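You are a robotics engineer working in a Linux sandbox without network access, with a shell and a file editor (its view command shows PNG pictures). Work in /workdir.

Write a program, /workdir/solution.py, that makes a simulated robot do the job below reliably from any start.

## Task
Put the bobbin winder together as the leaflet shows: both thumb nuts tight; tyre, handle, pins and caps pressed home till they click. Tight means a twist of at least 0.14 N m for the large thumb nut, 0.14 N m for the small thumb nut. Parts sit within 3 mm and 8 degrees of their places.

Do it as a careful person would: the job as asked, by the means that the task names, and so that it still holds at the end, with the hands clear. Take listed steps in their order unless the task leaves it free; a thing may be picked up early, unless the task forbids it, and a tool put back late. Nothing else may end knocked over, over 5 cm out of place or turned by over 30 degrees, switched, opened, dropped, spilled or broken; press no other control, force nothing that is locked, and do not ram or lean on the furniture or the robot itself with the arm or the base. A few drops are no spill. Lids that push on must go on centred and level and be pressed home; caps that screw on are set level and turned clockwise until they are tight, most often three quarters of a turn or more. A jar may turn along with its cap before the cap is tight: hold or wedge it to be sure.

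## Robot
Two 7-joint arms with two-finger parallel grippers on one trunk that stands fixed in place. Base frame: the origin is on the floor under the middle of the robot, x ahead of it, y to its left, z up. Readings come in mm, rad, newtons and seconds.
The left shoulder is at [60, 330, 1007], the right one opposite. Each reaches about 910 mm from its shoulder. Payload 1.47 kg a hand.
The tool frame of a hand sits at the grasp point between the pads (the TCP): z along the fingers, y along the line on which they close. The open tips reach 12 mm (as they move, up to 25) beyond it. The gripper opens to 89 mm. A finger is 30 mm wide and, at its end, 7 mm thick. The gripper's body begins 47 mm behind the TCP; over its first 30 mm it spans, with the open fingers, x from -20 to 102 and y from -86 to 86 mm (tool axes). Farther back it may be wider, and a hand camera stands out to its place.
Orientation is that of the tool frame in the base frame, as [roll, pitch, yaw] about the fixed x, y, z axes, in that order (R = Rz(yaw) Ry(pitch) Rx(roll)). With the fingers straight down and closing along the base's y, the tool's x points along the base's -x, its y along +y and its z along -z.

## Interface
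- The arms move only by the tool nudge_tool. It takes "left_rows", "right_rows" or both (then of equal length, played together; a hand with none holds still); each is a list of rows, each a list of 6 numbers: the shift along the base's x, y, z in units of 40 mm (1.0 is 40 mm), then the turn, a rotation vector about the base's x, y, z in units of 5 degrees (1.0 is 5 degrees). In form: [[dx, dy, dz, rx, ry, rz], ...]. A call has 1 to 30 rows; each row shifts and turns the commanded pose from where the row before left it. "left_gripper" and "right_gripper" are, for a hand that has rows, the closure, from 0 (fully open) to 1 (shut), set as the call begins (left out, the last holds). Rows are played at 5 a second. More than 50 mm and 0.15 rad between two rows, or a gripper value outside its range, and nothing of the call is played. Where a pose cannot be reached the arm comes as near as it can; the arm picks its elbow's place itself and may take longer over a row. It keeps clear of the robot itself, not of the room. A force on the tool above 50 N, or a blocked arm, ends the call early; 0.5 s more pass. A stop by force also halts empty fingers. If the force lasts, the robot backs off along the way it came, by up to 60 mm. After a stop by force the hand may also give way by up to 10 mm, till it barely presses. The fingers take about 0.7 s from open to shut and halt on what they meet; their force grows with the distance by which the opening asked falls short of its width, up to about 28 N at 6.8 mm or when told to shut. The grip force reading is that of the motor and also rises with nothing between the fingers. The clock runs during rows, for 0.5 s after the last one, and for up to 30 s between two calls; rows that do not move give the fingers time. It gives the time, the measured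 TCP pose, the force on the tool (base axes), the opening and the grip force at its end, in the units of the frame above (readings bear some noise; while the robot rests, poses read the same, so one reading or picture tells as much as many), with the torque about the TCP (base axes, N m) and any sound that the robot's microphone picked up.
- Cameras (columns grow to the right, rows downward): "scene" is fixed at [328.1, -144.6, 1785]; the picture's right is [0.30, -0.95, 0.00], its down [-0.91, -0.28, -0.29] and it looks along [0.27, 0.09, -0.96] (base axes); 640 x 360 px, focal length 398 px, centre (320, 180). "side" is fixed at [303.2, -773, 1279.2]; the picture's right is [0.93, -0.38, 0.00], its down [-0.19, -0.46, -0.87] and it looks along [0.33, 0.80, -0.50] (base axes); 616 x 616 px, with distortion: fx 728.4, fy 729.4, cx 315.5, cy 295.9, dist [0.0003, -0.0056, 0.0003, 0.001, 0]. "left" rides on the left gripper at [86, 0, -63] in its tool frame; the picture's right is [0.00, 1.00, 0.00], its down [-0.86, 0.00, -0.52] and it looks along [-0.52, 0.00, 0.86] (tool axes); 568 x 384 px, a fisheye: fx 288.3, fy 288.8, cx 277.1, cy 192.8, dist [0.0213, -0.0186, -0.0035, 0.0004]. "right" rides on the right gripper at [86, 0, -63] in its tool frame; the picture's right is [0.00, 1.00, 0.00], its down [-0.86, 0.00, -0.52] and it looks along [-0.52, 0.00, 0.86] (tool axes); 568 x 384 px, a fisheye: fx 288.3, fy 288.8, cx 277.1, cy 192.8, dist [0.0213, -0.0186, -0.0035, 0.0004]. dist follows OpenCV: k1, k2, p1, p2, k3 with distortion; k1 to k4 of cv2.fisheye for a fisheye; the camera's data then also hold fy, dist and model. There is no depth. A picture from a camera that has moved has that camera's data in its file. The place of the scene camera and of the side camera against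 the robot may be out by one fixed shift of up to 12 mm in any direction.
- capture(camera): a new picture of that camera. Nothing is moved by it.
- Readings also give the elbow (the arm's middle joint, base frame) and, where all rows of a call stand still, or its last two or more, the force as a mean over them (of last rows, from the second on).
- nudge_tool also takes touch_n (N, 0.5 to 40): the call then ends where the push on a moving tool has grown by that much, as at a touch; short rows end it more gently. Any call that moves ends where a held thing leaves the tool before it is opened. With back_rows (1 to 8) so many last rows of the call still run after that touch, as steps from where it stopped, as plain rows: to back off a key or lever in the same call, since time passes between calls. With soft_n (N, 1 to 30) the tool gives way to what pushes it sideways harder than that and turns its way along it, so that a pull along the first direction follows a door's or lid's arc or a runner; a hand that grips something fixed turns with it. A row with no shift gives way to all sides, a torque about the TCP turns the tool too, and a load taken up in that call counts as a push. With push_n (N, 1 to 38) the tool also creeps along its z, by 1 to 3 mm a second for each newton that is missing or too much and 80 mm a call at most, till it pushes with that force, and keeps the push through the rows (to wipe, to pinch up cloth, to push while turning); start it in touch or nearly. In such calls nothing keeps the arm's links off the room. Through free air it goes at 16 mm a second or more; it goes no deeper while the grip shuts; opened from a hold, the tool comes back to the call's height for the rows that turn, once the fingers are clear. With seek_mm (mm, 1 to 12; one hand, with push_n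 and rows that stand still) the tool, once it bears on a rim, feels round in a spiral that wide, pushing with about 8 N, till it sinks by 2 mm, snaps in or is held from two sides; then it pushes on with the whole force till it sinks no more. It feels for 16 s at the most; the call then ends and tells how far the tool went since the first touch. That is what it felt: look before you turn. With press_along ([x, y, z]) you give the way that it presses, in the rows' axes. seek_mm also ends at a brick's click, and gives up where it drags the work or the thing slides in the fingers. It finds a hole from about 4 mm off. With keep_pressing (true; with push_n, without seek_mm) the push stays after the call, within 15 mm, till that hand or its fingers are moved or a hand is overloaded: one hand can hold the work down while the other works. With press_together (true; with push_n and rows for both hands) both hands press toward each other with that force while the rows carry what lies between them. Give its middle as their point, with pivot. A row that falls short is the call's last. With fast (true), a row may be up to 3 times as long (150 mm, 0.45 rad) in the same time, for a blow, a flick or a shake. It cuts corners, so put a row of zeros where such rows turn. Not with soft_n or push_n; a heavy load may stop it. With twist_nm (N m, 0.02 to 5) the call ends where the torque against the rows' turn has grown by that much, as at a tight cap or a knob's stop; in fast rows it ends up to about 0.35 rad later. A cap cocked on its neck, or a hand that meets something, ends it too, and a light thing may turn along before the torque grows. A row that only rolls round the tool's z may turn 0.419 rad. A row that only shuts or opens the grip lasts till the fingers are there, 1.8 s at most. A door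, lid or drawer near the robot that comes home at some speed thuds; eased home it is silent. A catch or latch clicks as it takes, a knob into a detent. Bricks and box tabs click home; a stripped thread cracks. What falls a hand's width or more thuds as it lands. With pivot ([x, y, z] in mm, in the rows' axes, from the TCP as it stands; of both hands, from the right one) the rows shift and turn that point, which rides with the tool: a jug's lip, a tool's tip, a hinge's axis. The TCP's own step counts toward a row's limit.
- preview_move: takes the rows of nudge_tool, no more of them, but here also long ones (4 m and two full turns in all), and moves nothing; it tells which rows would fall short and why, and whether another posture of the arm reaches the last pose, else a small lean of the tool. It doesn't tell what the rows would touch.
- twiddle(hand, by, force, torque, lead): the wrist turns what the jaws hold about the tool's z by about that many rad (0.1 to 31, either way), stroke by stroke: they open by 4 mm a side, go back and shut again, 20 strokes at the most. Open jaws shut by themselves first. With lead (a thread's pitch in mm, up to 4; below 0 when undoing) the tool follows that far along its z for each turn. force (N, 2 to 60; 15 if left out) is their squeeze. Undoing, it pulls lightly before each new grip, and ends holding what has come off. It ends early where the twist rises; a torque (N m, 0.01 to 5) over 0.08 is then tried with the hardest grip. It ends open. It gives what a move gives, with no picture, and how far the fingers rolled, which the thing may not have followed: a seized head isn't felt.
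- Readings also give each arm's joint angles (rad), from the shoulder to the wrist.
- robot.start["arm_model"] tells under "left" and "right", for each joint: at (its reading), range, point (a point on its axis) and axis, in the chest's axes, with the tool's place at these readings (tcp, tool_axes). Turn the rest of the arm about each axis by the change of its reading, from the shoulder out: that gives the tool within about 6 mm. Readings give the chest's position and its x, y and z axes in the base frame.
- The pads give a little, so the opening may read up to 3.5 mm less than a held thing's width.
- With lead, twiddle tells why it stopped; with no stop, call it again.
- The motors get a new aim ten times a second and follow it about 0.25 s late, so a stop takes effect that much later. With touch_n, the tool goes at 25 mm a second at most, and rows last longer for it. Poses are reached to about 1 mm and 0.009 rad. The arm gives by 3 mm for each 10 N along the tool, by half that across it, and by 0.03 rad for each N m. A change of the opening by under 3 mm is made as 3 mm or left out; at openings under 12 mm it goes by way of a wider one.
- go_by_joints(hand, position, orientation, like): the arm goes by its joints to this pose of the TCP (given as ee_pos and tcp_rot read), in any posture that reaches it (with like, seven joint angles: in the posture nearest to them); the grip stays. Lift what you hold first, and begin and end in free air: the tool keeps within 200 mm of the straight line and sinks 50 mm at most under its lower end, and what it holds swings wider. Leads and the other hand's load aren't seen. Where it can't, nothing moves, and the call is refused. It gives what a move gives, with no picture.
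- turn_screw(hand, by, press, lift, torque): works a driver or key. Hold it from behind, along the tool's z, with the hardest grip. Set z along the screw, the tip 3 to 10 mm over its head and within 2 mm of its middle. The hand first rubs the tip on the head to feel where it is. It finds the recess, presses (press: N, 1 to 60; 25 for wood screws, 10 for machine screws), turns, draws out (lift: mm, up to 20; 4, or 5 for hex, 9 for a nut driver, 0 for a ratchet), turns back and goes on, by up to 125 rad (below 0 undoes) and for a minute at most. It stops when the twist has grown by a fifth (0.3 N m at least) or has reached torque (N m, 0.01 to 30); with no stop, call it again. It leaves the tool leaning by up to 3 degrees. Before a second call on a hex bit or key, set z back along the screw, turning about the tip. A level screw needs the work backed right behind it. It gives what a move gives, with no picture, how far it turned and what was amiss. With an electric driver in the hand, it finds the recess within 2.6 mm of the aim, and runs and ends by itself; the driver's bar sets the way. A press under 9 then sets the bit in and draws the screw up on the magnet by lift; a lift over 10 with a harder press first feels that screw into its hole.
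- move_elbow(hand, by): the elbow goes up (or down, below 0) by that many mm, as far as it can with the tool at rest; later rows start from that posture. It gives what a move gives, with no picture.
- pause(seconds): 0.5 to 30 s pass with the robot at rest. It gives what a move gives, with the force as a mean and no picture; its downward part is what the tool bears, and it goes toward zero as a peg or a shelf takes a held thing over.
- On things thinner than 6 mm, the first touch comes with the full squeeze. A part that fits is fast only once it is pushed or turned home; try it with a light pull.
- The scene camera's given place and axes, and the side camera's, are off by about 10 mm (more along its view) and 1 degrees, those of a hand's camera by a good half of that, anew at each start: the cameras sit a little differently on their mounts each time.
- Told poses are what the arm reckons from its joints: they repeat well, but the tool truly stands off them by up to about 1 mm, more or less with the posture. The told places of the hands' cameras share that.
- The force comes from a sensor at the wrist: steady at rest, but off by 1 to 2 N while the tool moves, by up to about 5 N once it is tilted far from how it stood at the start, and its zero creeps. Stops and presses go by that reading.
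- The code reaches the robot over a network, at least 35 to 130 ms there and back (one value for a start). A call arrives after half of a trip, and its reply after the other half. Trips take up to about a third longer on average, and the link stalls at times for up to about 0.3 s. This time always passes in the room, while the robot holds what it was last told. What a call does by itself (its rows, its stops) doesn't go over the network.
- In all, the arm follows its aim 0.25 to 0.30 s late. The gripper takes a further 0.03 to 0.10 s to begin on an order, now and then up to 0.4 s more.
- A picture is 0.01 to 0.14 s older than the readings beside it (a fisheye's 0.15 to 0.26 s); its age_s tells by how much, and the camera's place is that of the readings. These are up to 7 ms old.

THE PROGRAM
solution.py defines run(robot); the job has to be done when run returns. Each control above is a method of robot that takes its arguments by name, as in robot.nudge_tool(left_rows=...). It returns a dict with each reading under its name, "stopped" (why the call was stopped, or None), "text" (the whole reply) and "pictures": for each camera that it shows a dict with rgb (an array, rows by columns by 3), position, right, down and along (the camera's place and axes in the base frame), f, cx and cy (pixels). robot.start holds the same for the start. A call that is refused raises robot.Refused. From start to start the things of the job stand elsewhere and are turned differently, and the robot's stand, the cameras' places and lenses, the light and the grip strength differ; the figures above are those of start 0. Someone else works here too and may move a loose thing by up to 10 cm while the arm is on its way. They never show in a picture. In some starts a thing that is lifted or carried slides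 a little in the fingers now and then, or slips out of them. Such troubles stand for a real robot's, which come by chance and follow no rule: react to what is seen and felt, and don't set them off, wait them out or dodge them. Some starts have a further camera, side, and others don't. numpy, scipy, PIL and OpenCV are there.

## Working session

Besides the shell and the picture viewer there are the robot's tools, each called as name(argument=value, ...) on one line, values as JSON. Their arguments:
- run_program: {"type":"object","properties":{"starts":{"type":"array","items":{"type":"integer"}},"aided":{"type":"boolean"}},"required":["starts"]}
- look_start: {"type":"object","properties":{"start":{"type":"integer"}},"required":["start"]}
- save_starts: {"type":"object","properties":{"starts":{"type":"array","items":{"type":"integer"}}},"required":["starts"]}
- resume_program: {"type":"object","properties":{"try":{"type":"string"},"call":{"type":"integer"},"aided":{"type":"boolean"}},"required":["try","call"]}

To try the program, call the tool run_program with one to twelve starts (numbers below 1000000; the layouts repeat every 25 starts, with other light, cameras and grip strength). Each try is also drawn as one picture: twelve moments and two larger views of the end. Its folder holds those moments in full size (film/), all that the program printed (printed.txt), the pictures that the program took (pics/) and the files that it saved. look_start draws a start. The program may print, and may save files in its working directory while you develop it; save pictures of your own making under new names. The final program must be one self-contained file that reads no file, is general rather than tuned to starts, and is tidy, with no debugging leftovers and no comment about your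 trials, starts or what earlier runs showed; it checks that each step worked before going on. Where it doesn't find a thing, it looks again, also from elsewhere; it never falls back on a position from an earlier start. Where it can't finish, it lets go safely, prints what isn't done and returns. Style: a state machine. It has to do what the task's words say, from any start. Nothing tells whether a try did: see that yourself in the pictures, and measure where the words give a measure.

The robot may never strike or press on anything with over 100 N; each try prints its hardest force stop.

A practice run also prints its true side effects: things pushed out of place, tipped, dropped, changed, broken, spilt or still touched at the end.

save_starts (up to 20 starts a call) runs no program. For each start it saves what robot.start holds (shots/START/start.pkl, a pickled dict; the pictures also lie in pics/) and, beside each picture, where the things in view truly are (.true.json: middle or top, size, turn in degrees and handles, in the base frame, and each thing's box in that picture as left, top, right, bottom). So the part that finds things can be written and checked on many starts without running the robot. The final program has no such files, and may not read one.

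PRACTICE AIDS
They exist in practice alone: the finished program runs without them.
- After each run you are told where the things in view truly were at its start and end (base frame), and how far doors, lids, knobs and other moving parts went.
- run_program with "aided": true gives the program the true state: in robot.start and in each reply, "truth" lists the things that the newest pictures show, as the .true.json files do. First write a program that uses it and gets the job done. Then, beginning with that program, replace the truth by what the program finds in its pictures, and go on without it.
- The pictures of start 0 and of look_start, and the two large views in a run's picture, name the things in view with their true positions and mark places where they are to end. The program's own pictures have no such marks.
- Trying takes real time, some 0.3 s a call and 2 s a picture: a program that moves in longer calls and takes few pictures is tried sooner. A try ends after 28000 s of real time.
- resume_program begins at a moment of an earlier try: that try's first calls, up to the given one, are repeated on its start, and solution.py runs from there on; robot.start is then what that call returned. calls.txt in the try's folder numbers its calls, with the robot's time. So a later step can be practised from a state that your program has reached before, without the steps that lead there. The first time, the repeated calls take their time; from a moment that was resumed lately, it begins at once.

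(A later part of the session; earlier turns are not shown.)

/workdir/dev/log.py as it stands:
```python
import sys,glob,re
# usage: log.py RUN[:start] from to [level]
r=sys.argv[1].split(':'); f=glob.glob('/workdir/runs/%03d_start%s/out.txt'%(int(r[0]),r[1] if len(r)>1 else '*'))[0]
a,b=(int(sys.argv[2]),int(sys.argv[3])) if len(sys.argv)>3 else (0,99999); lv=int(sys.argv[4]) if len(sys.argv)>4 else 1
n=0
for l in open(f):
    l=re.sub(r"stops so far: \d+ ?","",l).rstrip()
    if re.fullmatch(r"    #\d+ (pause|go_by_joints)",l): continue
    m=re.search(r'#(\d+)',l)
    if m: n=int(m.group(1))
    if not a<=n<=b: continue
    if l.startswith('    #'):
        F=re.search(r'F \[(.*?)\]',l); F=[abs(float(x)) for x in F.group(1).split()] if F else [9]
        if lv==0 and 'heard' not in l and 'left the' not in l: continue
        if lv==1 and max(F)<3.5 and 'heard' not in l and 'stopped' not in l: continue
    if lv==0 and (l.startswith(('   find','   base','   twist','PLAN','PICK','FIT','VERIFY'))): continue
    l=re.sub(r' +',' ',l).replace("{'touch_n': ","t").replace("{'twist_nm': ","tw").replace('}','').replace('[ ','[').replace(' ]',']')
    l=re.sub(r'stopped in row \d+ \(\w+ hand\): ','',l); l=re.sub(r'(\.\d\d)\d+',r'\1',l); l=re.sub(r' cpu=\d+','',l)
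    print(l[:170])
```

```bash
cd /workdir; for k in 0 1 2 3; do echo == $k; grep -n -E "Setback|Not done|put together|Traceback|END|REFUSED" runs/024_start$k/out.txt | cut -c1-200; done; python dev/log.py 24:0 880 1500 0 | cut -c1-150 | head -120
```

```text
== 0
40:Setback in PICK: the fingers did not get hold of the spacer
53:Setback in FIT: the spacer slipped out of the fingers
195:Setback in PRESS: the left arm fell short: stopped in row 3 (left hand): the held thing left the tool; the commanded pose is now the measured one
469:Setback in PICK: the small thumb nut slipped out of the fingers
579:Not done: small thumb nut, spool pin, thread guide, felt pad, brass bobbin, cotton spool, bobbin cap, spool cap.
580:END t=2002 cpu=202
== 1
92:Setback in PICK: the bobbin spindle slipped out of the fingers
464:Setback in SET_DOWN: the felt pad slipped out of the fingers
685:Setback in FIT: the spool cap slipped out of the fingers
699:Setback in PICK: the fingers did not get hold of the spool cap
745:The bobbin winder is put together.
746:END t=2463 cpu=176
== 2
308:Setback in PICK: the tension disc slipped out of the fingers
480:Setback in INSPECT: the left arm finds no free way
522:Setback in PICK: the thread guide slipped out of the fingers
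661:The bobbin winder is put together.
662:END t=2202 cpu=162
== 3
143:Setback in PRESS: the left arm fell short: stopped in row 3 (left hand): the held thing left the tool; the commanded pose is now the measured one
612:The bobbin winder is put together.
613:END t=1976 cpu=136
INSPECT #885 tension disc t=1233
 seen tension disc [610.9 361.3 759.7] moved [-0.3 -0.5 1.] tilt 0 hd -174 m 0.47 c 0.77 tension_disc:27 spool_cap:7
 carry 0.2 grip 0.2 [l l5 to-3 y-0 top o34 c0.0] [l l5 to31 y0 top o34 c0.0]
 hover [0.27 0.69 0.] 0.57 38
 held [-0.33 -0.5 -0.12] 0.3 m 0.62 slid [-0.43 -0.51 -0.27] 0.8 m 0.63
 on post [(0.1, 0, 0.51, 0.88), (0.1, 0, 0.51, 0.88)]
Fitted: tension disc
INSPECT #927 tension disc t=1286
 seen tension disc [606.1 301.4 759.] moved [-1.1 -0.3 -0.6] tilt 3 hd -97 m 0.50 c 0.76 tension_disc:28 spool_cap:8
 carry 0.6 grip 0.6 [l l3 to86 y-0 top o34 c0.0] [l l0 to16 y0 top o34 c0.0]
 hover [-0.18 0.12 -0.02] 0.57 37
 held [1.08 1.71 0.22] 0.3 m 0.45 slid [-0.07 -0.06 2.46] 2.0 m 0.50
 on post [(0.1, 0, 0.53, 0.9), (0.1, 0, 0.53, 0.9)]
Fitted: tension disc
INSPECT #979 tension spring t=1352
 seen tension spring [530.9 411.2 747.1] moved [-0.8 1.8 -0.] tilt 0 hd 132 m 0.35 c 0.80 tension_spring:12
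 carry 1.3 grip 0.5 [l l0 to-58 y0 low o21 c0.0] [l l0 to16 y0 top o21 c0.8]
 hover [0.09 -0.32 0.] 0.45 17
 held [-0.31 0.11 -0.02] 0.2 m 0.41 slid [-0.34 0.09 0.09] 1.3 m 0.44
 on post [(0.2, 0, 0.35, 0.86), (0.2, 0, 0.35, 0.86)]
Fitted: tension spring
INSPECT #1021 small thumb nut t=1406
 seen small thumb nut [722.4 451.5 755.3] moved [-1. -0.7 -0.4] tilt 6 hd 119 m 0.50 c 0.52 small_thumb_nut:25 brass_bobbin:23
 carry 0.4 grip 0.4 [l l1 to-77 y0 top o30 c0.0] [l l5 to174 y0 low o30 c0.0]
 hover [0.17 0.49 -0.01] 0.46 20
SET_DOWN #1040 small thumb nut t=1429
INSPECT #1045 small thumb nut t=1438
 seen small thumb nut [604.7 90.1 747.5] moved [-0.6 -0.3 -0.2] tilt 4 hd 78 m 0.49 c 0.54 small_thumb_nut:24 brass_bobbin:19
 carry 0.4 grip 0.4 [l l4 to-78 y0 low o30 c0.0] [l l0 to24 y0 top o30 c0.0]
 hover [-0.21 0.13 -0.09] 0.57 33
SET_DOWN #1067 small thumb nut t=1466
INSPECT #1072 small thumb nut t=1475
 seen small thumb nut [605.6 89.1 746.9] moved [0.5 -0.3 -0.8] tilt 4 hd 105 m 0.53 c 0.55 small_thumb_nut:26 brass_bobbin:19
 carry 0.4 grip 0.4 [l l4 to-51 y-0 top o30 c0.0] [l l0 to24 y0 top o30 c0.0]
 hover [0.09 0.71 0.] 0.47 22
SET_DOWN #1094 small thumb nut t=1502
INSPECT #1099 small thumb nut t=1511
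 seen small thumb nut [605.3 89.6 747.4] moved [0. -0. -0.3] tilt 6 hd 84 m 0.45 c 0.56 brass_bobbin:21 small_thumb_nut:21
 carry 0.4 grip 0.4 [l l1 to-68 y-0 top o30 c0.0] [l l5 to174 y0 low o30 c0.0]
 hover [0.48 0.42 -0.04] 0.51 25
 #1121 foot [-131.1 0.5 29.2] F [-0.7 -0.6 0.1] w 0.0 the held thing left the tool
Setback in PICK: the small thumb nut slipped out of the fingers
RECOVER #1121 small thumb nut t=1538
INSPECT #1124 small thumb nut t=1542
 nothing at small thumb nut [919. 623. 752.]
INSPECT #1135 small thumb nut t=1554
SURVEY #1135 small thumb nut t=1554
INSPECT #1213 small thumb nut t=1636
 seen small thumb nut [572.5 102.2 747.5] moved [-0.2 0.1 -0.1] tilt 180 hd -102 m 0.45 c 0.46 small_thumb_nut:29 brass_bobbin:15
 carry 12.3 grip 2.9 [l l30 to159 y0 low o30 c1.2] [l l30 to-104 y0 low o30 c8.1]
 hover [0.75 0.57 -0.11] 0.49 29
SET_DOWN #1235 small thumb nut t=1688
INSPECT #1240 small thumb nut t=1697
 seen small thumb nut [607.3 89.1 747.4] moved [-0. -0.3 -0.3] tilt 180 hd -33 m 0.49 c 0.47 small_thumb_nut:35 brass_bobbin:17
 carry 12.4 grip 2.9 [l l30 to106 y-0 low o30 c1.3] [l l30 to-104 y0 low o30 c8.1]
 hover [0.52 1.32 0.1] 0.52 33
SET_DOWN #1264 small thumb nut t=1735
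INSPECT #1270 small thumb nut t=1746
 seen small thumb nut [608. 90. 747.5] moved [0.6 0. -0.2] tilt 180 hd -90 m 0.48 c 0.47 small_thumb_nut:33 brass_bobbin:17
 carry 12.4 grip 2.9 [l l30 to106 y-0 low o30 c1.3] [l l30 to-104 y0 low o30 c8.1]
 hover [0.41 1.77 0.1] 0.51 32
SET_DOWN #1294 small thumb nut t=1783
INSPECT #1300 small thumb nut t=1794
 seen small thumb nut [607.7 90.3 746.9] moved [0.9 0.5 -0.8] tilt 178 hd -2 m 0.49 c 0.46 small_thumb_nut:30 brass_bobbin:14
 carry 12.8 grip 2.9 [l l32 to16 y0 low o30 c1.7] [l l30 to-104 y0 low o30 c8.1]
 hover [0.64 -0.08 0.02] 0.55 37
SET_DOWN #1321 small thumb nut t=1826
INSPECT #1327 small thumb nut t=1839
 seen small thumb nut [608.1 90.5 747.] moved [0.4 0.2 -0.7] tilt 179 hd -68 m 0.50 c 0.46 small_thumb_nut:32 brass_bobbin:16
 carry 12.4 grip 2.9 [l l29 to106 y-0 low o30 c1.3] [l l30 to-104 y0 low o30 c8.1]
 hover [0.63 1.29 0.1] 0.50 30
SET_DOWN #1351 small thumb nut t=1876
INSPECT #1357 small thumb nut t=1887
 seen small thumb nut [608.4 90.6 747.] moved [0.7 0.1 -0.7] tilt 179 hd -42 m 0.48 c 0.47 small_thumb_nut:31 brass_bobbin:15
 carry 12.5 grip 2.9 [l l31 to-36 y0 low o30 c1.4] [l l30 to-104 y0 low o30 c8.1]
 hover [-0.39 0.31 -0.11] 0.53 34
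SET_DOWN #1379 small thumb nut t=1922
INSPECT #1384 small thumb nut t=1931
 seen small thumb nut [607.4 89.6 746.8] moved [0.3 -0.1 -0.9] tilt 179 hd -84 m 0.51 c 0.48 small_thumb_nut:33 brass_bobbin:15
 carry 12.4 grip 2.9 [l l29 to106 y-0 low o30 c1.3] [l l30 to-104 y0 low o30 c8.1]
 hover [0.56 1.4 0.09] 0.50 30
SET_DOWN #1408 small thumb nut t=1969
INSPECT #1414 small thumb nut t=1980
 seen small thumb nut [608.3 90.8 747.4] moved [0.6 0.6 -0.3] tilt 180 hd 171 m 0.47 c 0.48 small_thumb_nut:33 brass_bobbin:14
LEAVE #1426 small thumb nut t=1993
Not done: small thumb nut, spool pin, thread guide, felt pad, brass bobbin, cotton spool, bobbin cap, spool cap.
END t=2002
```

View /workdir/runs/024_start1/film.png

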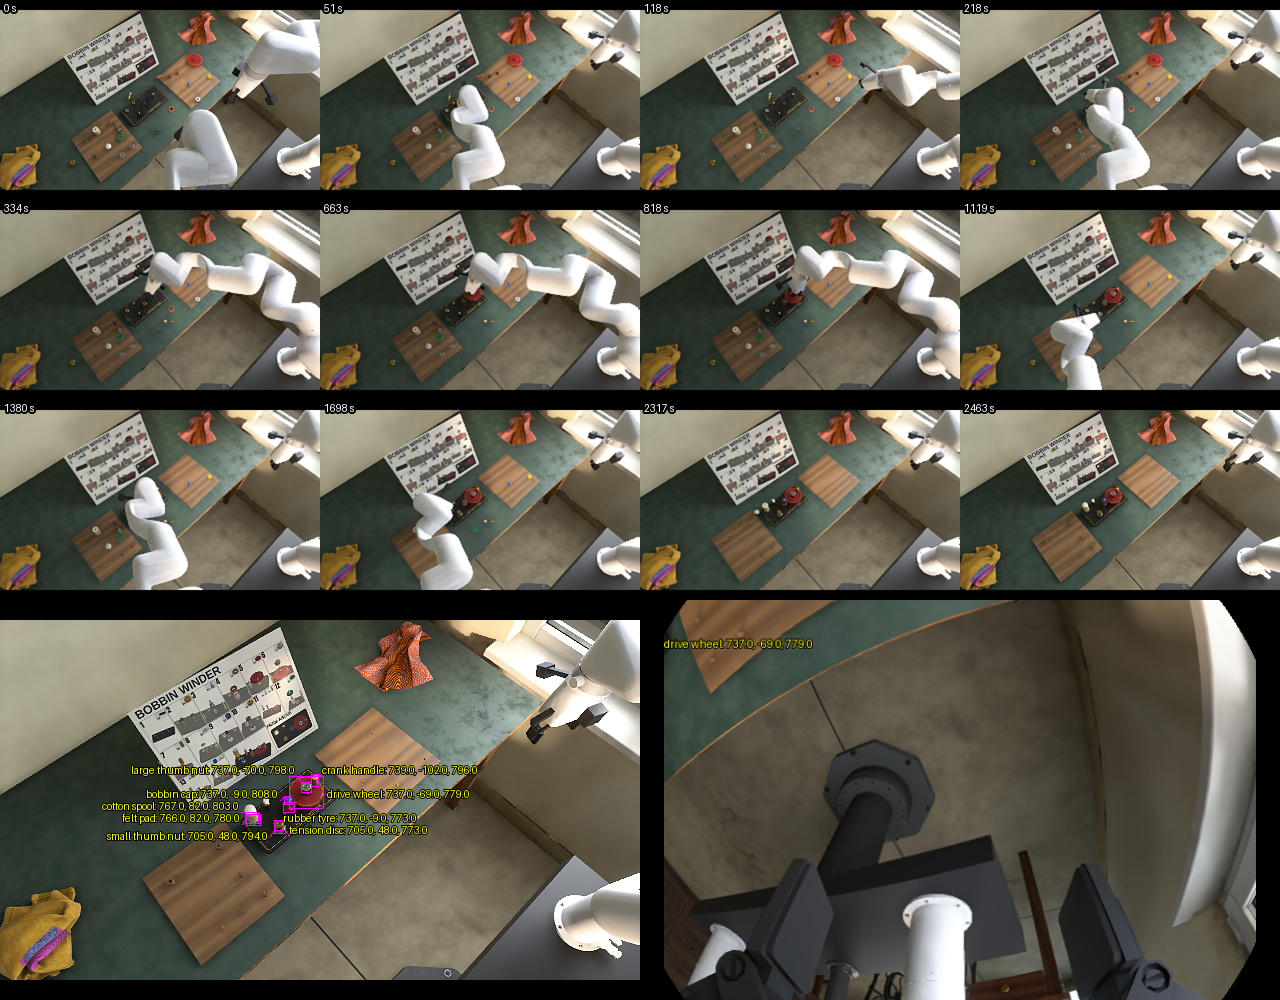

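```bash
cd /workdir; cat > dev/sb.py <<'EOF'
import sys,glob,re
# usage: sb.py RUN[:start] [before] [after] : context of each setback
r=sys.argv[1].split(':'); B=int(sys.argv[2]) if len(sys.argv)>2 else 7; A=int(sys.argv[3]) if len(sys.argv)>3 else 4
for f in sorted(glob.glob('/workdir/runs/%03d_start%s/out.txt'%(int(r[0]),r[1] if len(r)>1 else '*'))):
    L=[l.rstrip() for l in open(f) if not l.startswith(('   find','PLAN'))]; print('=====',f.split('/')[-2],L[-2][:150],L[-1]); last=-1
    for i,l in enumerate(L):
        if l.startswith(('Setback','Traceback')):
            print('--')
            for j in range(max(i-B,last+1),min(i+A+1,len(L))):
                l=re.sub(r' +',' ',L[j]).replace("{'touch_n': ","t").replace("{'twist_nm': ","tw").replace('}','').replace('[ ','[').replace(' ]',']')
                l=re.sub(r'stopped in row \d+ \(\w+ hand\): ','',l); l=re.sub(r'(\.\d\d)\d+',r'\1',l); l=re.sub(r' cpu=\d+','',l); print(l[:160]); last=j
EOF
python dev/sb.py 24 7 4
```

```text
===== 024_start0 Not done: small thumb nut, spool pin, thread guide, felt pad, brass bobbin, cotton spool, bobbin cap, spool cap. END t=2002 cpu=202
--
 seen spacer [638.5 -24.9 745.9] moved [-0.5 -0.2 -0.3] tilt 0 hd 140 m 0.57 c 0.55 spacer:37 brass_bobbin:20 small_thumb_nut:6
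PICK #152 spacer t=210
 carry 1.6 grip 1.1 [l l5 to2 y0 top o28 c0.4] [l l5 to-3 y0 top o28 c0.1]
 hover [0.32 0.04 -0.03] 0.58 35
 #159 tcp [-103.4 -111.9 16.9] F [0. 0.2 0.] w 28.0 t6
 #160 tcp [-103.5 -111.5 10.6] F [0.1 -0.2 0.3] w 28.0 t4
 #161 tcp [-103.3 -111.1 10.7] F [-0.2 0.2 0.3] w 0.0
Setback in PICK: the fingers did not get hold of the spacer
RECOVER #161 spacer t=223
INSPECT #164 spacer t=228
 seen spacer [836.8 -165.3 746.1] moved [-0.2 0. 0.] tilt 0 hd -15 m 0.53 c 0.58 spacer:29 brass_bobbin:13 small_thumb_nut:6
PICK #174 spacer t=240
--
 carry 6.3 grip 3.1 [r l30 to-12 y-0 top o28 c2.0] [r l30 to-24 y0 top o28 c1.2]
 hover [-0.1 -0.42 0.01] 0.38 13
 #180 tcp [98.6 -255.6 20.6] F [0.9 -0.1 0.7] w 28.0 t6
 #181 tcp [98.5 -254.2 15.] F [0.7 0.1 0.2] w 28.0 t4
 #182 tcp [98.4 -255.5 15.1] F [0.7 -0.3 0.5] w 19.2
FIT #183 spacer t=253
 #186 go_by_joints stopped (right hand): the held thing left the tool
Setback in FIT: the spacer slipped out of the fingers
RECOVER #186 spacer t=257
INSPECT #189 spacer t=263
 #190 tcp [-336.6 -569.5 264.9] F [1. -0.3 -0.1] w 0.0
 nothing at spacer [638. -25. 746.]
--
 #551 tcp [10.7 -3.7 49.4] F [1.3 0.3 10.] w 22.5
 #552 tcp [11.1 -3.9 49.1] F [-0.6 0.7 14.3] w 22.5
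 #553 tcp [10.9 -3.5 48.8] F [1.7 -0.1 17.1] w 22.8
 #554 tcp [10.9 -3.2 48.1] F [2.4 0.2 19.9] w 23.2
 #555 tcp [11.2 -3.3 47.6] F [2. 0.7 22.9] w 23.2
 #556 tcp [11.3 -3.1 47.] F [1.9 1. 27.1] w 23.5 heard: snap
 #558 tcp [10.6 -3.3 72.6] F [0.1 -0.2 -0.3] w 21.2 the held thing left the tool
Setback in PRESS: the left arm fell short: the held thing left the tool; the commanded pose is now the measured one
RECOVER #558 rubber tyre t=738
VERIFY #560 rubber tyre t=743
 #561 tcp [-335.6 391.3 265.] F [0.1 0. -0.1] w 0.0
 base 72 [737.06 89.5 757.2] 0.13
--
PICK #1111 small thumb nut t=1522
 carry 0.4 grip 0.4 [l l1 to-68 y-0 top o30 c0.0] [l l5 to174 y0 low o30 c0.0]
 hover [0.48 0.42 -0.04] 0.51 25
 #1118 tcp [-131.8 1.4 19.] F [-0.5 -0.4 0.2] w 30.0 t6
 #1119 tcp [-131.3 1.3 11.8] F [-0.4 -0.4 0.2] w 30.0 t4
 #1120 tcp [-131.3 1.2 11.9] F [-0.4 -0.4 0.3] w 22.0
 #1121 foot [-131.1 0.5 29.2] F [-0.7 -0.6 0.1] w 0.0 the held thing left the tool
Setback in PICK: the small thumb nut slipped out of the fingers
RECOVER #1121 small thumb nut t=1538
INSPECT #1124 small thumb nut t=1542
 #1125 tcp [-336.7 391.3 265.2] F [-0.7 -0.7 0.2] w 0.0
 nothing at small thumb nut [919. 623. 752.]
===== 024_start1 The bobbin winder is put together. END t=2463 cpu=176
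--
PICK #294 bobbin spindle t=382
 carry 0.5 grip 0.1 [r l15 to4 y-0 top o28 c0.2] [r l15 to5 y0 top o28 c0.2]
 hover [-0.11 0.03 -0.01] 0.53 50
 #301 tcp [-152.3 33.6 19.9] F [1.2 0. 0.8] w 27.9 t6
 #302 tcp [-152.5 33.6 13.3] F [1. 0.4 1.2] w 27.9 t4
 #303 tcp [-152.5 33.8 14.3] F [0.8 0.3 0.7] w 19.6
 #304 foot [-149. 36.4 28.2] F [0.3 0.2 0.8] w 0.0 the held thing left the tool
Setback in PICK: the bobbin spindle slipped out of the fingers
RECOVER #304 bobbin spindle t=396
INSPECT #307 bobbin spindle t=400
SURVEY #307 bobbin spindle t=400
 #311 tcp [-96.6 -119.2 282.4] F [0.3 -0.4 0.5] w 0.0
--
 carry 2.9 grip 2.9 [l l0 to-170 y0 low o42 c0.0] [l l0 to29 y0 top o42 c0.0]
 hover [-0.46 -0.53 -0.07] 0.54 42
 #1086 tcp [-55.1 201.1 31.] F [0.3 0. 0.] w 42.0 t6
 #1087 tcp [-55.1 201.9 25.] F [0.2 0. 0.1] w 42.0 t4
 #1088 tcp [-54.9 201.6 25.6] F [0.7 0. 1.7] w 32.8
SET_DOWN #1089 spool pin t=1556
 #1091 foot [-130.6 42. 3.5] F [0.2 0. 0.] w 0.0 t4.5 the held thing left the tool
Setback in SET_DOWN: the felt pad slipped out of the fingers
RECOVER #1091 spool pin t=1559
INSPECT #1094 spool pin t=1564
 #1095 tcp [-337.5 490.1 265.] F [0. -0.1 0.] w 0.0
 seen spool pin [727.9 170.1 757.1] moved [-0.5 0.1 0.5] tilt 99 hd -5 m 0.51 c 0.68 spool_pin:51
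--
 carry 2.2 grip 1.4 [l l15 to-1 y0 top o34 c0.6] [l l15 to-3 y0 top o34 c0.3]
 hover [0.01 -0.02 0.11] 0.66 43
 #1596 tcp [-56.1 271.7 27.2] F [0. -0.5 0.1] w 34.1 t6
 #1597 tcp [-56. 271.8 20.2] F [0. -0.7 0.1] w 34.1 t4
 #1598 tcp [-55.9 271.8 20.5] F [0. -0.5 0.3] w 26.0
FIT #1599 spool cap t=2209
 #1600 go_by_joints stopped (left hand): the held thing left the tool
Setback in FIT: the spool cap slipped out of the fingers
RECOVER #1600 spool cap t=2211
INSPECT #1603 spool cap t=2217
 #1604 tcp [-337.8 490.2 266.3] F [-0.1 -0.4 -0.1] w 0.0
 nothing at spool cap [767. 82. 787.]
--
 seen spool cap [691. -91.2 769.3] moved [0.6 -5.5 0.] tilt 90 hd -156 m 0.31 c 0.47 spool_cap:8
PICK #1622 spool cap t=2238
 carry 9.9 grip 3.1 [r l20 to4 y0 low o34 c2.3] [r l35 to105 y0 top o34 c4.5]
 hover [-0.85 0.5 -0.06] 0.17 -12
 #1630 tcp [-63.2 -89.1 36.7] F [0.8 0.2 0.3] w 34.1 t6
 #1631 tcp [-62.8 -88.6 30.9] F [0.3 0.2 0.4] w 34.1 t4
 #1632 tcp [-62.9 -88.6 30.8] F [0.6 -0.3 0.2] w 0.0
Setback in PICK: the fingers did not get hold of the spool cap
RECOVER #1632 spool cap t=2253
INSPECT #1635 spool cap t=2260
 #1636 tcp [-335.4 -469.8 265.9] F [0.5 -0.4 0.4] w 0.0
 nothing at spool cap [691. -91. 769.]
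===== 024_start2 The bobbin winder is put together. END t=2202 cpu=162
--
PICK #698 tension disc t=995
 carry 2.3 grip 1.8 [l l6 to174 y0 low o34 c0.0] [l l0 to37 y0 top o34 c0.4]
 hover [0.54 -0.4 -0.1] 0.33 7
 #705 tcp [-130.5 257.1 32.3] F [-0.7 0. 0.7] w 34.1 t6
 #706 tcp [-131. 256.5 27.2] F [-0.4 0. 0.9] w 34.1 t4
 #707 tcp [-130.2 257.2 27.9] F [-0.3 -0.6 2.4] w 24.0
 #708 foot [-133.8 257.9 11.3] F [-0.3 -0.1 1.] w 0.0 the held thing left the tool
Setback in PICK: the tension disc slipped out of the fingers
RECOVER #708 tension disc t=1008
INSPECT #711 tension disc t=1014
 #712 tcp [-338.9 490. 266.7] F [-0.5 -0.1 0.5] w 0.0
 seen tension disc [603.9 188.4 758.6] moved [-0.4 -0.6 0.9] tilt 1 hd 25 m 0.56 c 0.70 tension_disc:36 spool_cap:12
--
 twist 0.27
VERIFY #1102 small thumb nut t=1603
 #1103 tcp [-34.8 59.5 103.1] F [-0.4 0.1 1.1] w 0.0
 base 64 [735.83 -10.7 755.25] -0.21
 on post [(0.0, 0, 0.42, 0.59), (0.0, 0, 0.42, 0.59)]
Fitted: small thumb nut
INSPECT #1110 spool pin t=1611
Setback in INSPECT: the left arm finds no free way
RECOVER #1115 spool pin t=1618
INSPECT #1121 spool pin t=1631
 seen spool pin [528.8 269.7 748.6] moved [-0.1 -0. 1.] tilt 97 hd -71 m 0.52 c 0.72 spool_pin:33
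PICK #1129 spool pin t=1644
--
PICK #1194 thread guide t=1725
 carry 7.3 grip 2.8 [r l59 to26 y-0 top o22 c3.4] [r l30 to19 y0 low o22 c1.1]
 hover [0.29 -0.49 -0.02] 0.47 34
 #1201 tcp [-146.9 -8.1 17.3] F [-0.6 0.1 -1.4] w 22.0 t6
 #1202 tcp [-146.8 -8.5 11.4] F [-0.2 -0.3 -1.3] w 22.0 t4
 #1203 tcp [-146.8 -8.6 11.2] F [-0.1 -0.3 -1.2] w 14.1
 #1204 foot [-127.2 21.9 35.7] F [-0.3 -0.4 -1.4] w 0.0 the held thing left the tool
Setback in PICK: the thread guide slipped out of the fingers
RECOVER #1204 thread guide t=1741
INSPECT #1208 thread guide t=1747
SURVEY #1208 thread guide t=1747
 #1212 tcp [-95.9 -119.9 283.9] F [-1.1 -0.5 -1.5] w 0.0
===== 024_start3 The bobbin winder is put together. END t=1976 cpu=136
--
 #356 tcp [11.6 -3.5 49.] F [0.5 -0.2 14.3] w 22.4
 #357 tcp [11.2 -3.3 48.9] F [2.4 -0.4 17.8] w 22.8
 #358 tcp [11.3 -3.3 48.7] F [1.3 0.2 18.] w 22.8
 #359 tcp [11.2 -3.5 48.6] F [1.4 0.5 21.1] w 23.2
 #360 tcp [11.1 -3.7 47.6] F [1.5 0.8 24.6] w 23.6
 #361 tcp [11.3 -3.6 47.] F [1.5 1.2 27.4] w 24.4 heard: snap
 #363 tcp [10.3 -3. 70.6] F [-0.4 -0.1 1.1] w 22.0 the held thing left the tool
Setback in PRESS: the left arm fell short: the held thing left the tool; the commanded pose is now the measured one
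RECOVER #363 rubber tyre t=499
VERIFY #365 rubber tyre t=503
 #366 tcp [-338.4 388.8 265.8] F [-0.6 -0.2 0.8] w 0.0
 base 95 [736.99 90.56 755.92] -0.11
```

```bash
cd /workdir; cat src/s50_find.py
```

```text
from s45_room import *
# ----------------------------------------------------------------------------
# Finding things on the table
# ----------------------------------------------------------------------------

LEAST_SCORE, CLEAR_SCORE = 5.0, 18.0


class Mosaic:
    """The table from above, put together from many views."""

    CELL = 2.0

    def __init__(self, views, room):
        x, y, _ = room.base.p
        self.grid = ground_grid((x - 330, x + 260), (y - 720, y + 720), room.table + BOARD_THICK, self.CELL)
        sums, weights = np.zeros(self.grid.shape[:2] + (5,)), np.zeros(self.grid.shape[:2])
        for view in views:
            uv = view.project(self.grid)
            steepness = (view.eye.p[2] - self.grid[..., 2]) / np.linalg.norm(view.eye.p - self.grid, axis=-1)
            shown = (sample(view.usable(), uv) == 255) & (steepness > 0.62)
            nearest = ndimage.distance_transform_edt(~shown, return_distances=False, return_indices=True)
            rgb = sample(cv2.blur(view.rgb, (2, 2)), uv + 0.5)[tuple(nearest)]
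            tones = self._tones(rgb)
            oddness = np.linalg.norm(tones - self._tones(cv2.medianBlur(rgb, 23)), axis=2) / 0.2
            soft = cv2.GaussianBlur(tones, (0, 0), 1.0)
            slope = np.linalg.norm(cv2.morphologyEx(soft, cv2.MORPH_GRADIENT, np.ones((3, 3), np.uint8)), axis=2)
            layers = np.dstack([tones[..., :2] - view.cast, np.minimum(oddness, 1.5), slope, rgb.min(2) > GLARE])
            weight = shown * steepness ** 40
            sums += weight[..., None] * layers
            weights += weight
        sums = (sums / (weights[..., None] + 1e-30)).astype(np.float32)
        self.known, self.hue = weights > 0, sums[..., :2]
        self.oddness, self.slope, self.glare = np.moveaxis(sums[..., 2:], 2, 0)

    @staticmethod
    def _tones(rgb):
        return np.dstack([hue_of(rgb), 0.5 * np.log(rgb.mean(2, dtype=np.float32) + 8)])

    def at(self, image, points):
        return sample(image, ((points[..., :2] - self.grid[0, 0, :2]) / self.CELL)[..., ::-1])

    def covered_by(self, top, half):
        return (np.abs(top.into(self.grid)[..., :2]) < half).all(-1)

    def board(self, side):
        """The top of the board on this side (a mask), or None."""
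        wood = cv2.GaussianBlur((Colour.BOARD.likeness(self.hue) * side).astype(np.float32), (0, 0), 1.0)
        rim = np.array([[t, s][::way] for way in (1, -1) for s in (1, -1) for t in np.linspace(-0.9, 0.9, 30)])
        outward = np.trunc(rim)

        def contrast(x, reach):
            top = Pose(np.r_[x[:2], 0], turn([0, 0, x[2]]))
            rings = np.array([np.c_[rim * BOARD_HALF + step * outward, np.zeros(len(rim))] for step in (-reach, reach)])
            inside, outside = self.at(wood, top.out(rings)).mean(1)
            return inside - outside

        mass = cv2.blur(wood, (int(2 * BOARD_HALF.min() / self.CELL),) * 2, borderType=cv2.BORDER_CONSTANT)
        middle = self.grid[np.unravel_index(mass.argmax(), mass.shape)]
        x = np.r_[middle[:2], 0]
        for reach, turning in ((20, 10), (12, 4), (6, 2), (4, 1), (3, 0.4), (3, 0.2)):
            steps = np.array(list(itertools.product(range(-2, 3), repeat=3))) * [2 * turning, 2 * turning, turning]
            scores = np.array([contrast(x + step, reach) for step in steps])
            x = x + steps[scores > scores.max() - 0.004].mean(0)
        return Pose(np.r_[x[:2], middle[2]], turn([0, 0, x[2]])) if contrast(x, 5) > 0.3 else None

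    def top(self, room):
        """Where the table's top is bare, or bears only boards and parts."""
        plates = self.covered_by(room.base, BASE_HALF + 8)
        for top, _ in room.boards:
            plates |= self.covered_by(top, BOARD_HALF + 8)
        around = (cv2.dilate(plates.astype(np.uint8), disc_kernel(20)) > 0) & ~plates & self.known
        bare = np.linalg.norm(self.hue - np.median(self.hue[around], 0), axis=2) < 0.25
        bare &= self.slope < 0.045 + np.median(self.slope[around])
        top = (plates | (bare | (Colour.RED.likeness(self.hue) > 0.6)) & self.known).astype(np.uint8)
        labels = ndimage.label(cv2.morphologyEx(top, cv2.MORPH_OPEN, disc_kernel(3)))[0]
        top = ndimage.binary_fill_holes(np.isin(labels, labels[plates & (labels > 0)])).astype(np.uint8)
        return cv2.morphologyEx(top, cv2.MORPH_CLOSE, disc_kernel(20)) > 0

    def peaks(self, kind, area):
        """Places in the area that stand out in the colours of this kind."""
        likeness = np.max([0.5 * self.glare] + [colour.likeness(self.hue) for colour in kind.colours], 0)
        plain = kind.shape.radius < 20
        score = likeness * (np.maximum(self.oddness - 0.25, 0) if plain else 1.0) * area
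        score = cv2.GaussianBlur(score.astype(np.float32), (0, 0), max(0.5 * kind.shape.radius, 4) / self.CELL)
        tops = (score == cv2.dilate(score, disc_kernel(5))) & (score > 0.025)
        return self.grid[tops][np.argsort(-score[tops])]


def map_room(mosaic, room):
    """Enters the boards, the table's edge and the bulky things; gives the area where parts may lie."""
    aside = room.base.into(mosaic.grid)[..., 1]
    boards = zip((mosaic.board(aside > 0), mosaic.board(aside < 0)), BOARD_PEGS)
    room.boards = [(top, pegs) for top, pegs in boards if top is not None]
    top = mosaic.top(room)
    room.front = float(np.median(mosaic.grid[top.argmax(0), 0, 0][top.any(0)]))
    beyond = ~top & mosaic.known & (mosaic.grid[..., 0] > room.front + 40)
    beyond = cv2.morphologyEx(beyond.astype(np.uint8), cv2.MORPH_OPEN, disc_kernel(5)) > 0
    depth = ndimage.distance_transform_edt(~top) * mosaic.CELL
    room.bulky = np.c_[mosaic.grid[beyond][:, :2], room.table + np.minimum(6 + 1.9 * depth[beyond], 320)]
    return (cv2.dilate(top.astype(np.uint8), disc_kernel(6)) > 0) & ~beyond


@cache
def attitudes(kind):
    """Directions of the axis in which a loose part of this kind may be found, by families."""
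    shape, families = kind.shape, []
    for tilt in shape.rests:
        if kind.reversible and tilt > 91:
            continue
        if 0 < tilt < 180:
            span = 180 if kind.reversible and tilt > 89 else 360
            yaws = np.linspace(0, span, int(np.ceil(np.radians(span) * shape.size / 4)), endpoint=False)
            families.append([level(yaw) * sind(tilt) + UP * cosd(tilt) for yaw in yaws])
        else:
            lean = min(28, np.degrees(np.arctan(BOARD_THICK / shape.radius)))
            families.append([UP * cosd(tilt)])
            families.append([level(yaw) * sind(lean) + UP * cosd(tilt - lean) for yaw in range(0, 360, 45)])
    return families


def patches_at(views, room, point, half, count=4):
    """Cut-outs from the nearest views, in which the edges of the base and of the boards do not count."""
    showing = [view for view in views if view.shows(point[None])[0]]
    patches = [Patch(view, point, half) for view in sorted(showing, key=lambda view: norm(view.eye.p - point))[:count]]
    for patch in patches:
        patch.ignore(room.rims())
    return patches


@dataclass(eq=False)
class Sighting:
    body: Body
    match: float
    colour: float
    score: float


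def unrest(body, ground):
    """By how many mm the body misses lying at rest on the ground, be it too deep or without support."""
    points = body.points()[::5]
    clearance = points[:, 2] - ground.under(points, 2)
    offsets = (points - body.centre - body.shape.balance * body.axis)[:, :2]
    sides = offsets @ np.array([level(a)[:2] for a in range(0, 360, 45)]).T > 2.5
    floating = np.where(sides, clearance[:, None], np.inf).min(0).max()
    return max(floating, -(points[:, 2] - ground.under(points, -4)).min(), 0)


def sighting(kind, patches, fit, ground, trust):
    """Weighs a fit by its outline, its colour, and by whether the body would rest there."""
    flip = -1 if kind.reversible and fit.axis[2] < 0 else 1
    body = Body(kind.shape, fit.centre, flip * fit.axis, kind)
    colour = colour_share(kind, patches, fit)
    doubt = np.clip(0.22 * (unrest(body, ground) - 1.0), 0, 0.55)
    return Sighting(body, fit.match, colour, trust * (fit.evidence + 6) * min(colour / 0.35, 1) * (1 - doubt))


def laid_flat(shape, fit, table):
    """The nearest pose in which the shape lies on the table, or a whole number of boards above it."""
    tilt = min(shape.rests, key=lambda tilt: abs(tilt - angle(fit.axis, UP)))
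    axis = level(heading(fit.axis)) * sind(tilt) + UP * cosd(tilt)
    boards = max(np.round((fit.centre[2] - shape.depth(axis) - table) / BOARD_THICK), 0)
    return Fit(np.r_[fit.centre[:2], table + boards * BOARD_THICK + shape.depth(axis)], axis)


def settle(kind, patches, starts, ground):
    """The best sighting that these rough fits lead to, free or laid flat."""
    found = []
    for start in starts:
        free = refine(kind.shape, patches, start, (2.0, 1.4, 1.0, 0.8))
        flat = refine(kind.shape, patches, laid_flat(kind.shape, free, ground.floor), (1.4, 1.0, 0.8), (3, 3, 0.25), 0.1)
        found += [sighting(kind, patches, free, ground, 0.9), sighting(kind, patches, flat, ground, 1.0)]
    return max(found, key=lambda seen: seen.score, default=None)


def sight(kind, patches, spot, reach, ground):
    """The best sighting of this kind with its bulk within reach of the spot, or None."""
    shape, steps = kind.shape, np.linspace(-reach, reach, 2 * int(reach / 2) + 1)
    lifts = np.arange(ground.under(spot, -12), ground.under(spot, 12) + 10, 4)[:8]
    shifts = np.array(list(itertools.product(spot[0] + steps, spot[1] + steps, lifts)))

    def rough(axis):
        centres = shifts + UP * shape.depth(axis) - shape.balance * axis * [1, 1, 0]
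        scores = scan(shape, patches, centres, axis)
        return Fit(centres[scores.argmax()], axis, evidence=scores.max() / len(patches))

    def best(axes):
        return sorted(map(rough, axes), key=lambda fit: -fit.evidence)

    starts = []
    for family in attitudes(kind):
        fits = best(family)
        starts += fits[:1] + [fit for fit in fits if angle(fit.axis, fits[0].axis) > 120][:1]
    if shape.height > 30:
        for axis in [start.axis for start in starts if abs(start.axis[2]) < 0.6]:
            starts += best(level(heading(axis) + yaw) * sind(angle(axis, UP) + tip) + UP * cosd(angle(axis, UP) + tip)
                           for yaw in (-3, 0, 3) for tip in (-16, -9, 9, 16))[:1]
    least = max(0.6 * max(start.evidence for start in starts), 2)
    return settle(kind, patches, [start for start in starts if start.evidence > least], ground)


def overlap(first, second):
    """Whether two bodies claim the same room, more than by touching."""
    if norm(first.centre - second.centre) > first.shape.size + second.shape.size:
        return False
    for a, b in ((first, second), (second, first)):
        offsets = a.points()[::11] - b.centre
        along = offsets @ b.axis
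        aside = np.sqrt(np.maximum((offsets ** 2).sum(1) - along ** 2, 0))
        if np.mean(aside < b.shape.girth(along, 1.0)) > 0.25:
            return True
    return False


@dataclass(eq=False)
class Find:
    """Something that lies about, with its best sighting as each kind that it might be."""

    sightings: dict
    kind: Kind = None   # what it is taken for

    @property
    def best(self):
        return max(self.sightings.values(), key=lambda seen: seen.score)

    @property
    def body(self):
        return self.sightings.get(self.kind, self.best).body

    def claim(self, kind):
        """How well it passes for this kind: 1 for a clear sighting that no other kind beats."""
        score = self.sightings[kind].score if kind in self.sightings else 0.0
        return score / max(self.best.score, CLEAR_SCORE)


def gather(sightings, room):
    """Puts sightings of the same thing together, and leaves out those of what is on the base already."""
    finds = []
    for seen in sorted((seen for seen in sightings if seen and seen.score > LEAST_SCORE), key=lambda seen: -seen.score):
        if not any(overlap(body, seen.body) for body in room.mounted()):
            find = next((find for find in finds if overlap(find.best.body, seen.body)), None)
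            if find is None:
                finds.append(Find({seen.body.kind: seen}))
            else:
                find.sightings.setdefault(seen.body.kind, seen)
    return finds


def identify(finds, kinds):
    """Shares out the kinds, one for each part that is still loose, in the way that suits the finds best."""
    claims = np.array([[find.claim(kind) for kind in kinds] for find in finds]).reshape(len(finds), len(kinds))
    for find in finds:
        find.kind = None
    for row, col in zip(*linear_sum_assignment(-claims)):
        finds[row].kind = kinds[col] if claims[row, col] > 0 else None


def find_parts(views, mosaic, area, room, kinds):
    """Looks for these kinds at the most striking places first, and farther down the list for those still wanting."""
    ground = room.relief(room.base.p, np.array([400, 800]), without=room.loose)
    sightings, finds, wanting = [], [], list(dict.fromkeys(kinds))
    for first, last in ((0, 14), (14, 40), (40, 100)):
        for kind in wanting:
            reach = 8 + 0.15 * kind.shape.height
            for spot in mosaic.peaks(kind, area)[first:last]:
                patches = patches_at(views, room, spot, kind.shape.size + abs(kind.shape.balance) + reach + 16)
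                if len(patches) > 1:
                    sightings.append(sight(kind, patches, spot, reach, ground))
        finds = gather(sightings, room)
        identify(finds, kinds)
        wanting = [kind for kind in wanting
                   if sum(find.kind is kind and find.claim(kind) > 0.85 for find in finds) < kinds.count(kind)]
    return finds


def find_again(find, views, room, kinds):
    """What close views show where the find was, tried as every kind of a like colour; None if nothing is there."""
    old = find.body
    spot = old.centre + old.shape.balance * old.axis
    ground = room.relief(spot, 150, without=room.loose)
    alike = [kind for kind in dict.fromkeys(kinds) if kind in find.sightings or set(kind.colours) & set(old.kind.colours)]
    sightings = []
    for kind in alike:
        patches = patches_at(views, room, spot, kind.shape.size + abs(kind.shape.balance) + 30)
        if len(patches) > 1:
            before = [seen.body for seen in find.sightings.values() if seen.body.kind is kind]
            sightings += [sight(kind, patches, spot, 14, ground), settle(kind, patches, before, ground)]
    others = [body for body in room.loose if body is not old]
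    fresh = [new for new in gather(sightings, room) if not any(overlap(new.best.body, body) for body in others)]
    return min(fresh, key=lambda new: norm(new.best.body.centre - old.centre) / 4 - new.claim(old.kind) * 10, default=None)


def find_crank(wheel, views, with_handle, offsets):
    """The wheel's crank as it is best seen, at one of these angles from where it was thought to be, and the match."""
    patches = [Patch(view, wheel.centre, 65) for view in views]
    start = across(wheel.axis)[0] if wheel.crank is None else wheel.crank
    shape = HANDLE.shape if with_handle else CRANK_PIN
    fits = []
    for offset in offsets:
        crank = turn(wheel.axis * offset) @ start
        foot = replace(wheel, crank=crank).crank_pin().foot
        fits.append((crank, judge(shape, patches, foot + wheel.axis * shape.height / 2, wheel.axis).match))
    return max(fits, key=lambda fit: fit[1])


def find_on_post(step, seat, views):
    """The best sighting of the step's part anywhere between its seat and the top of its post."""
    way = step.entry - step.seat
    patches = [Patch(view, seat.centre + UP * way / 2, seat.shape.size + way / 2 + 8) for view in views]
    fits = [refine(seat.shape, patches, Fit(seat.centre + UP * lift, UP), (1.8, 1.2, 1.0, 0.8), (0.7, 0.7, 1.5), 1.0)
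            for lift in np.arange(0, way + 2, 2.5)]
    if step.finish is Finish.CLICK:
        axes = [level(yaw) * sind(tilt) + UP * cosd(tilt) for tilt in (3.5, 7, 10.5) for yaw in range(0, 360, 30)]
        fits += [refine(seat.shape, patches, Fit(seat.foot + UP * 4 + axis * seat.shape.height / 2, axis),
                        (1.8, 1.2, 1.0, 0.8), (1.0, 1.0, 1.5), 2.0) for axis in axes]
    found = [Sighting(replace(seat, centre=fit.centre, axis=fit.axis), fit.match, colour_share(seat.kind, patches, fit),
                      fit.evidence + 6) for fit in fits]
    log('   on post', [(round(s.body.centre[2] - seat.centre[2], 1), round(angle(s.body.axis, UP)), round(s.match, 2), round(s.colour, 2)) for s in found[:1] + sorted(found, key=lambda s: -s.score)[:1]])  #DEV
    return max(found, key=lambda seen: seen.score * min(seen.colour / 0.35, 1) * (1.3 if seen is found[0] else 1))
```

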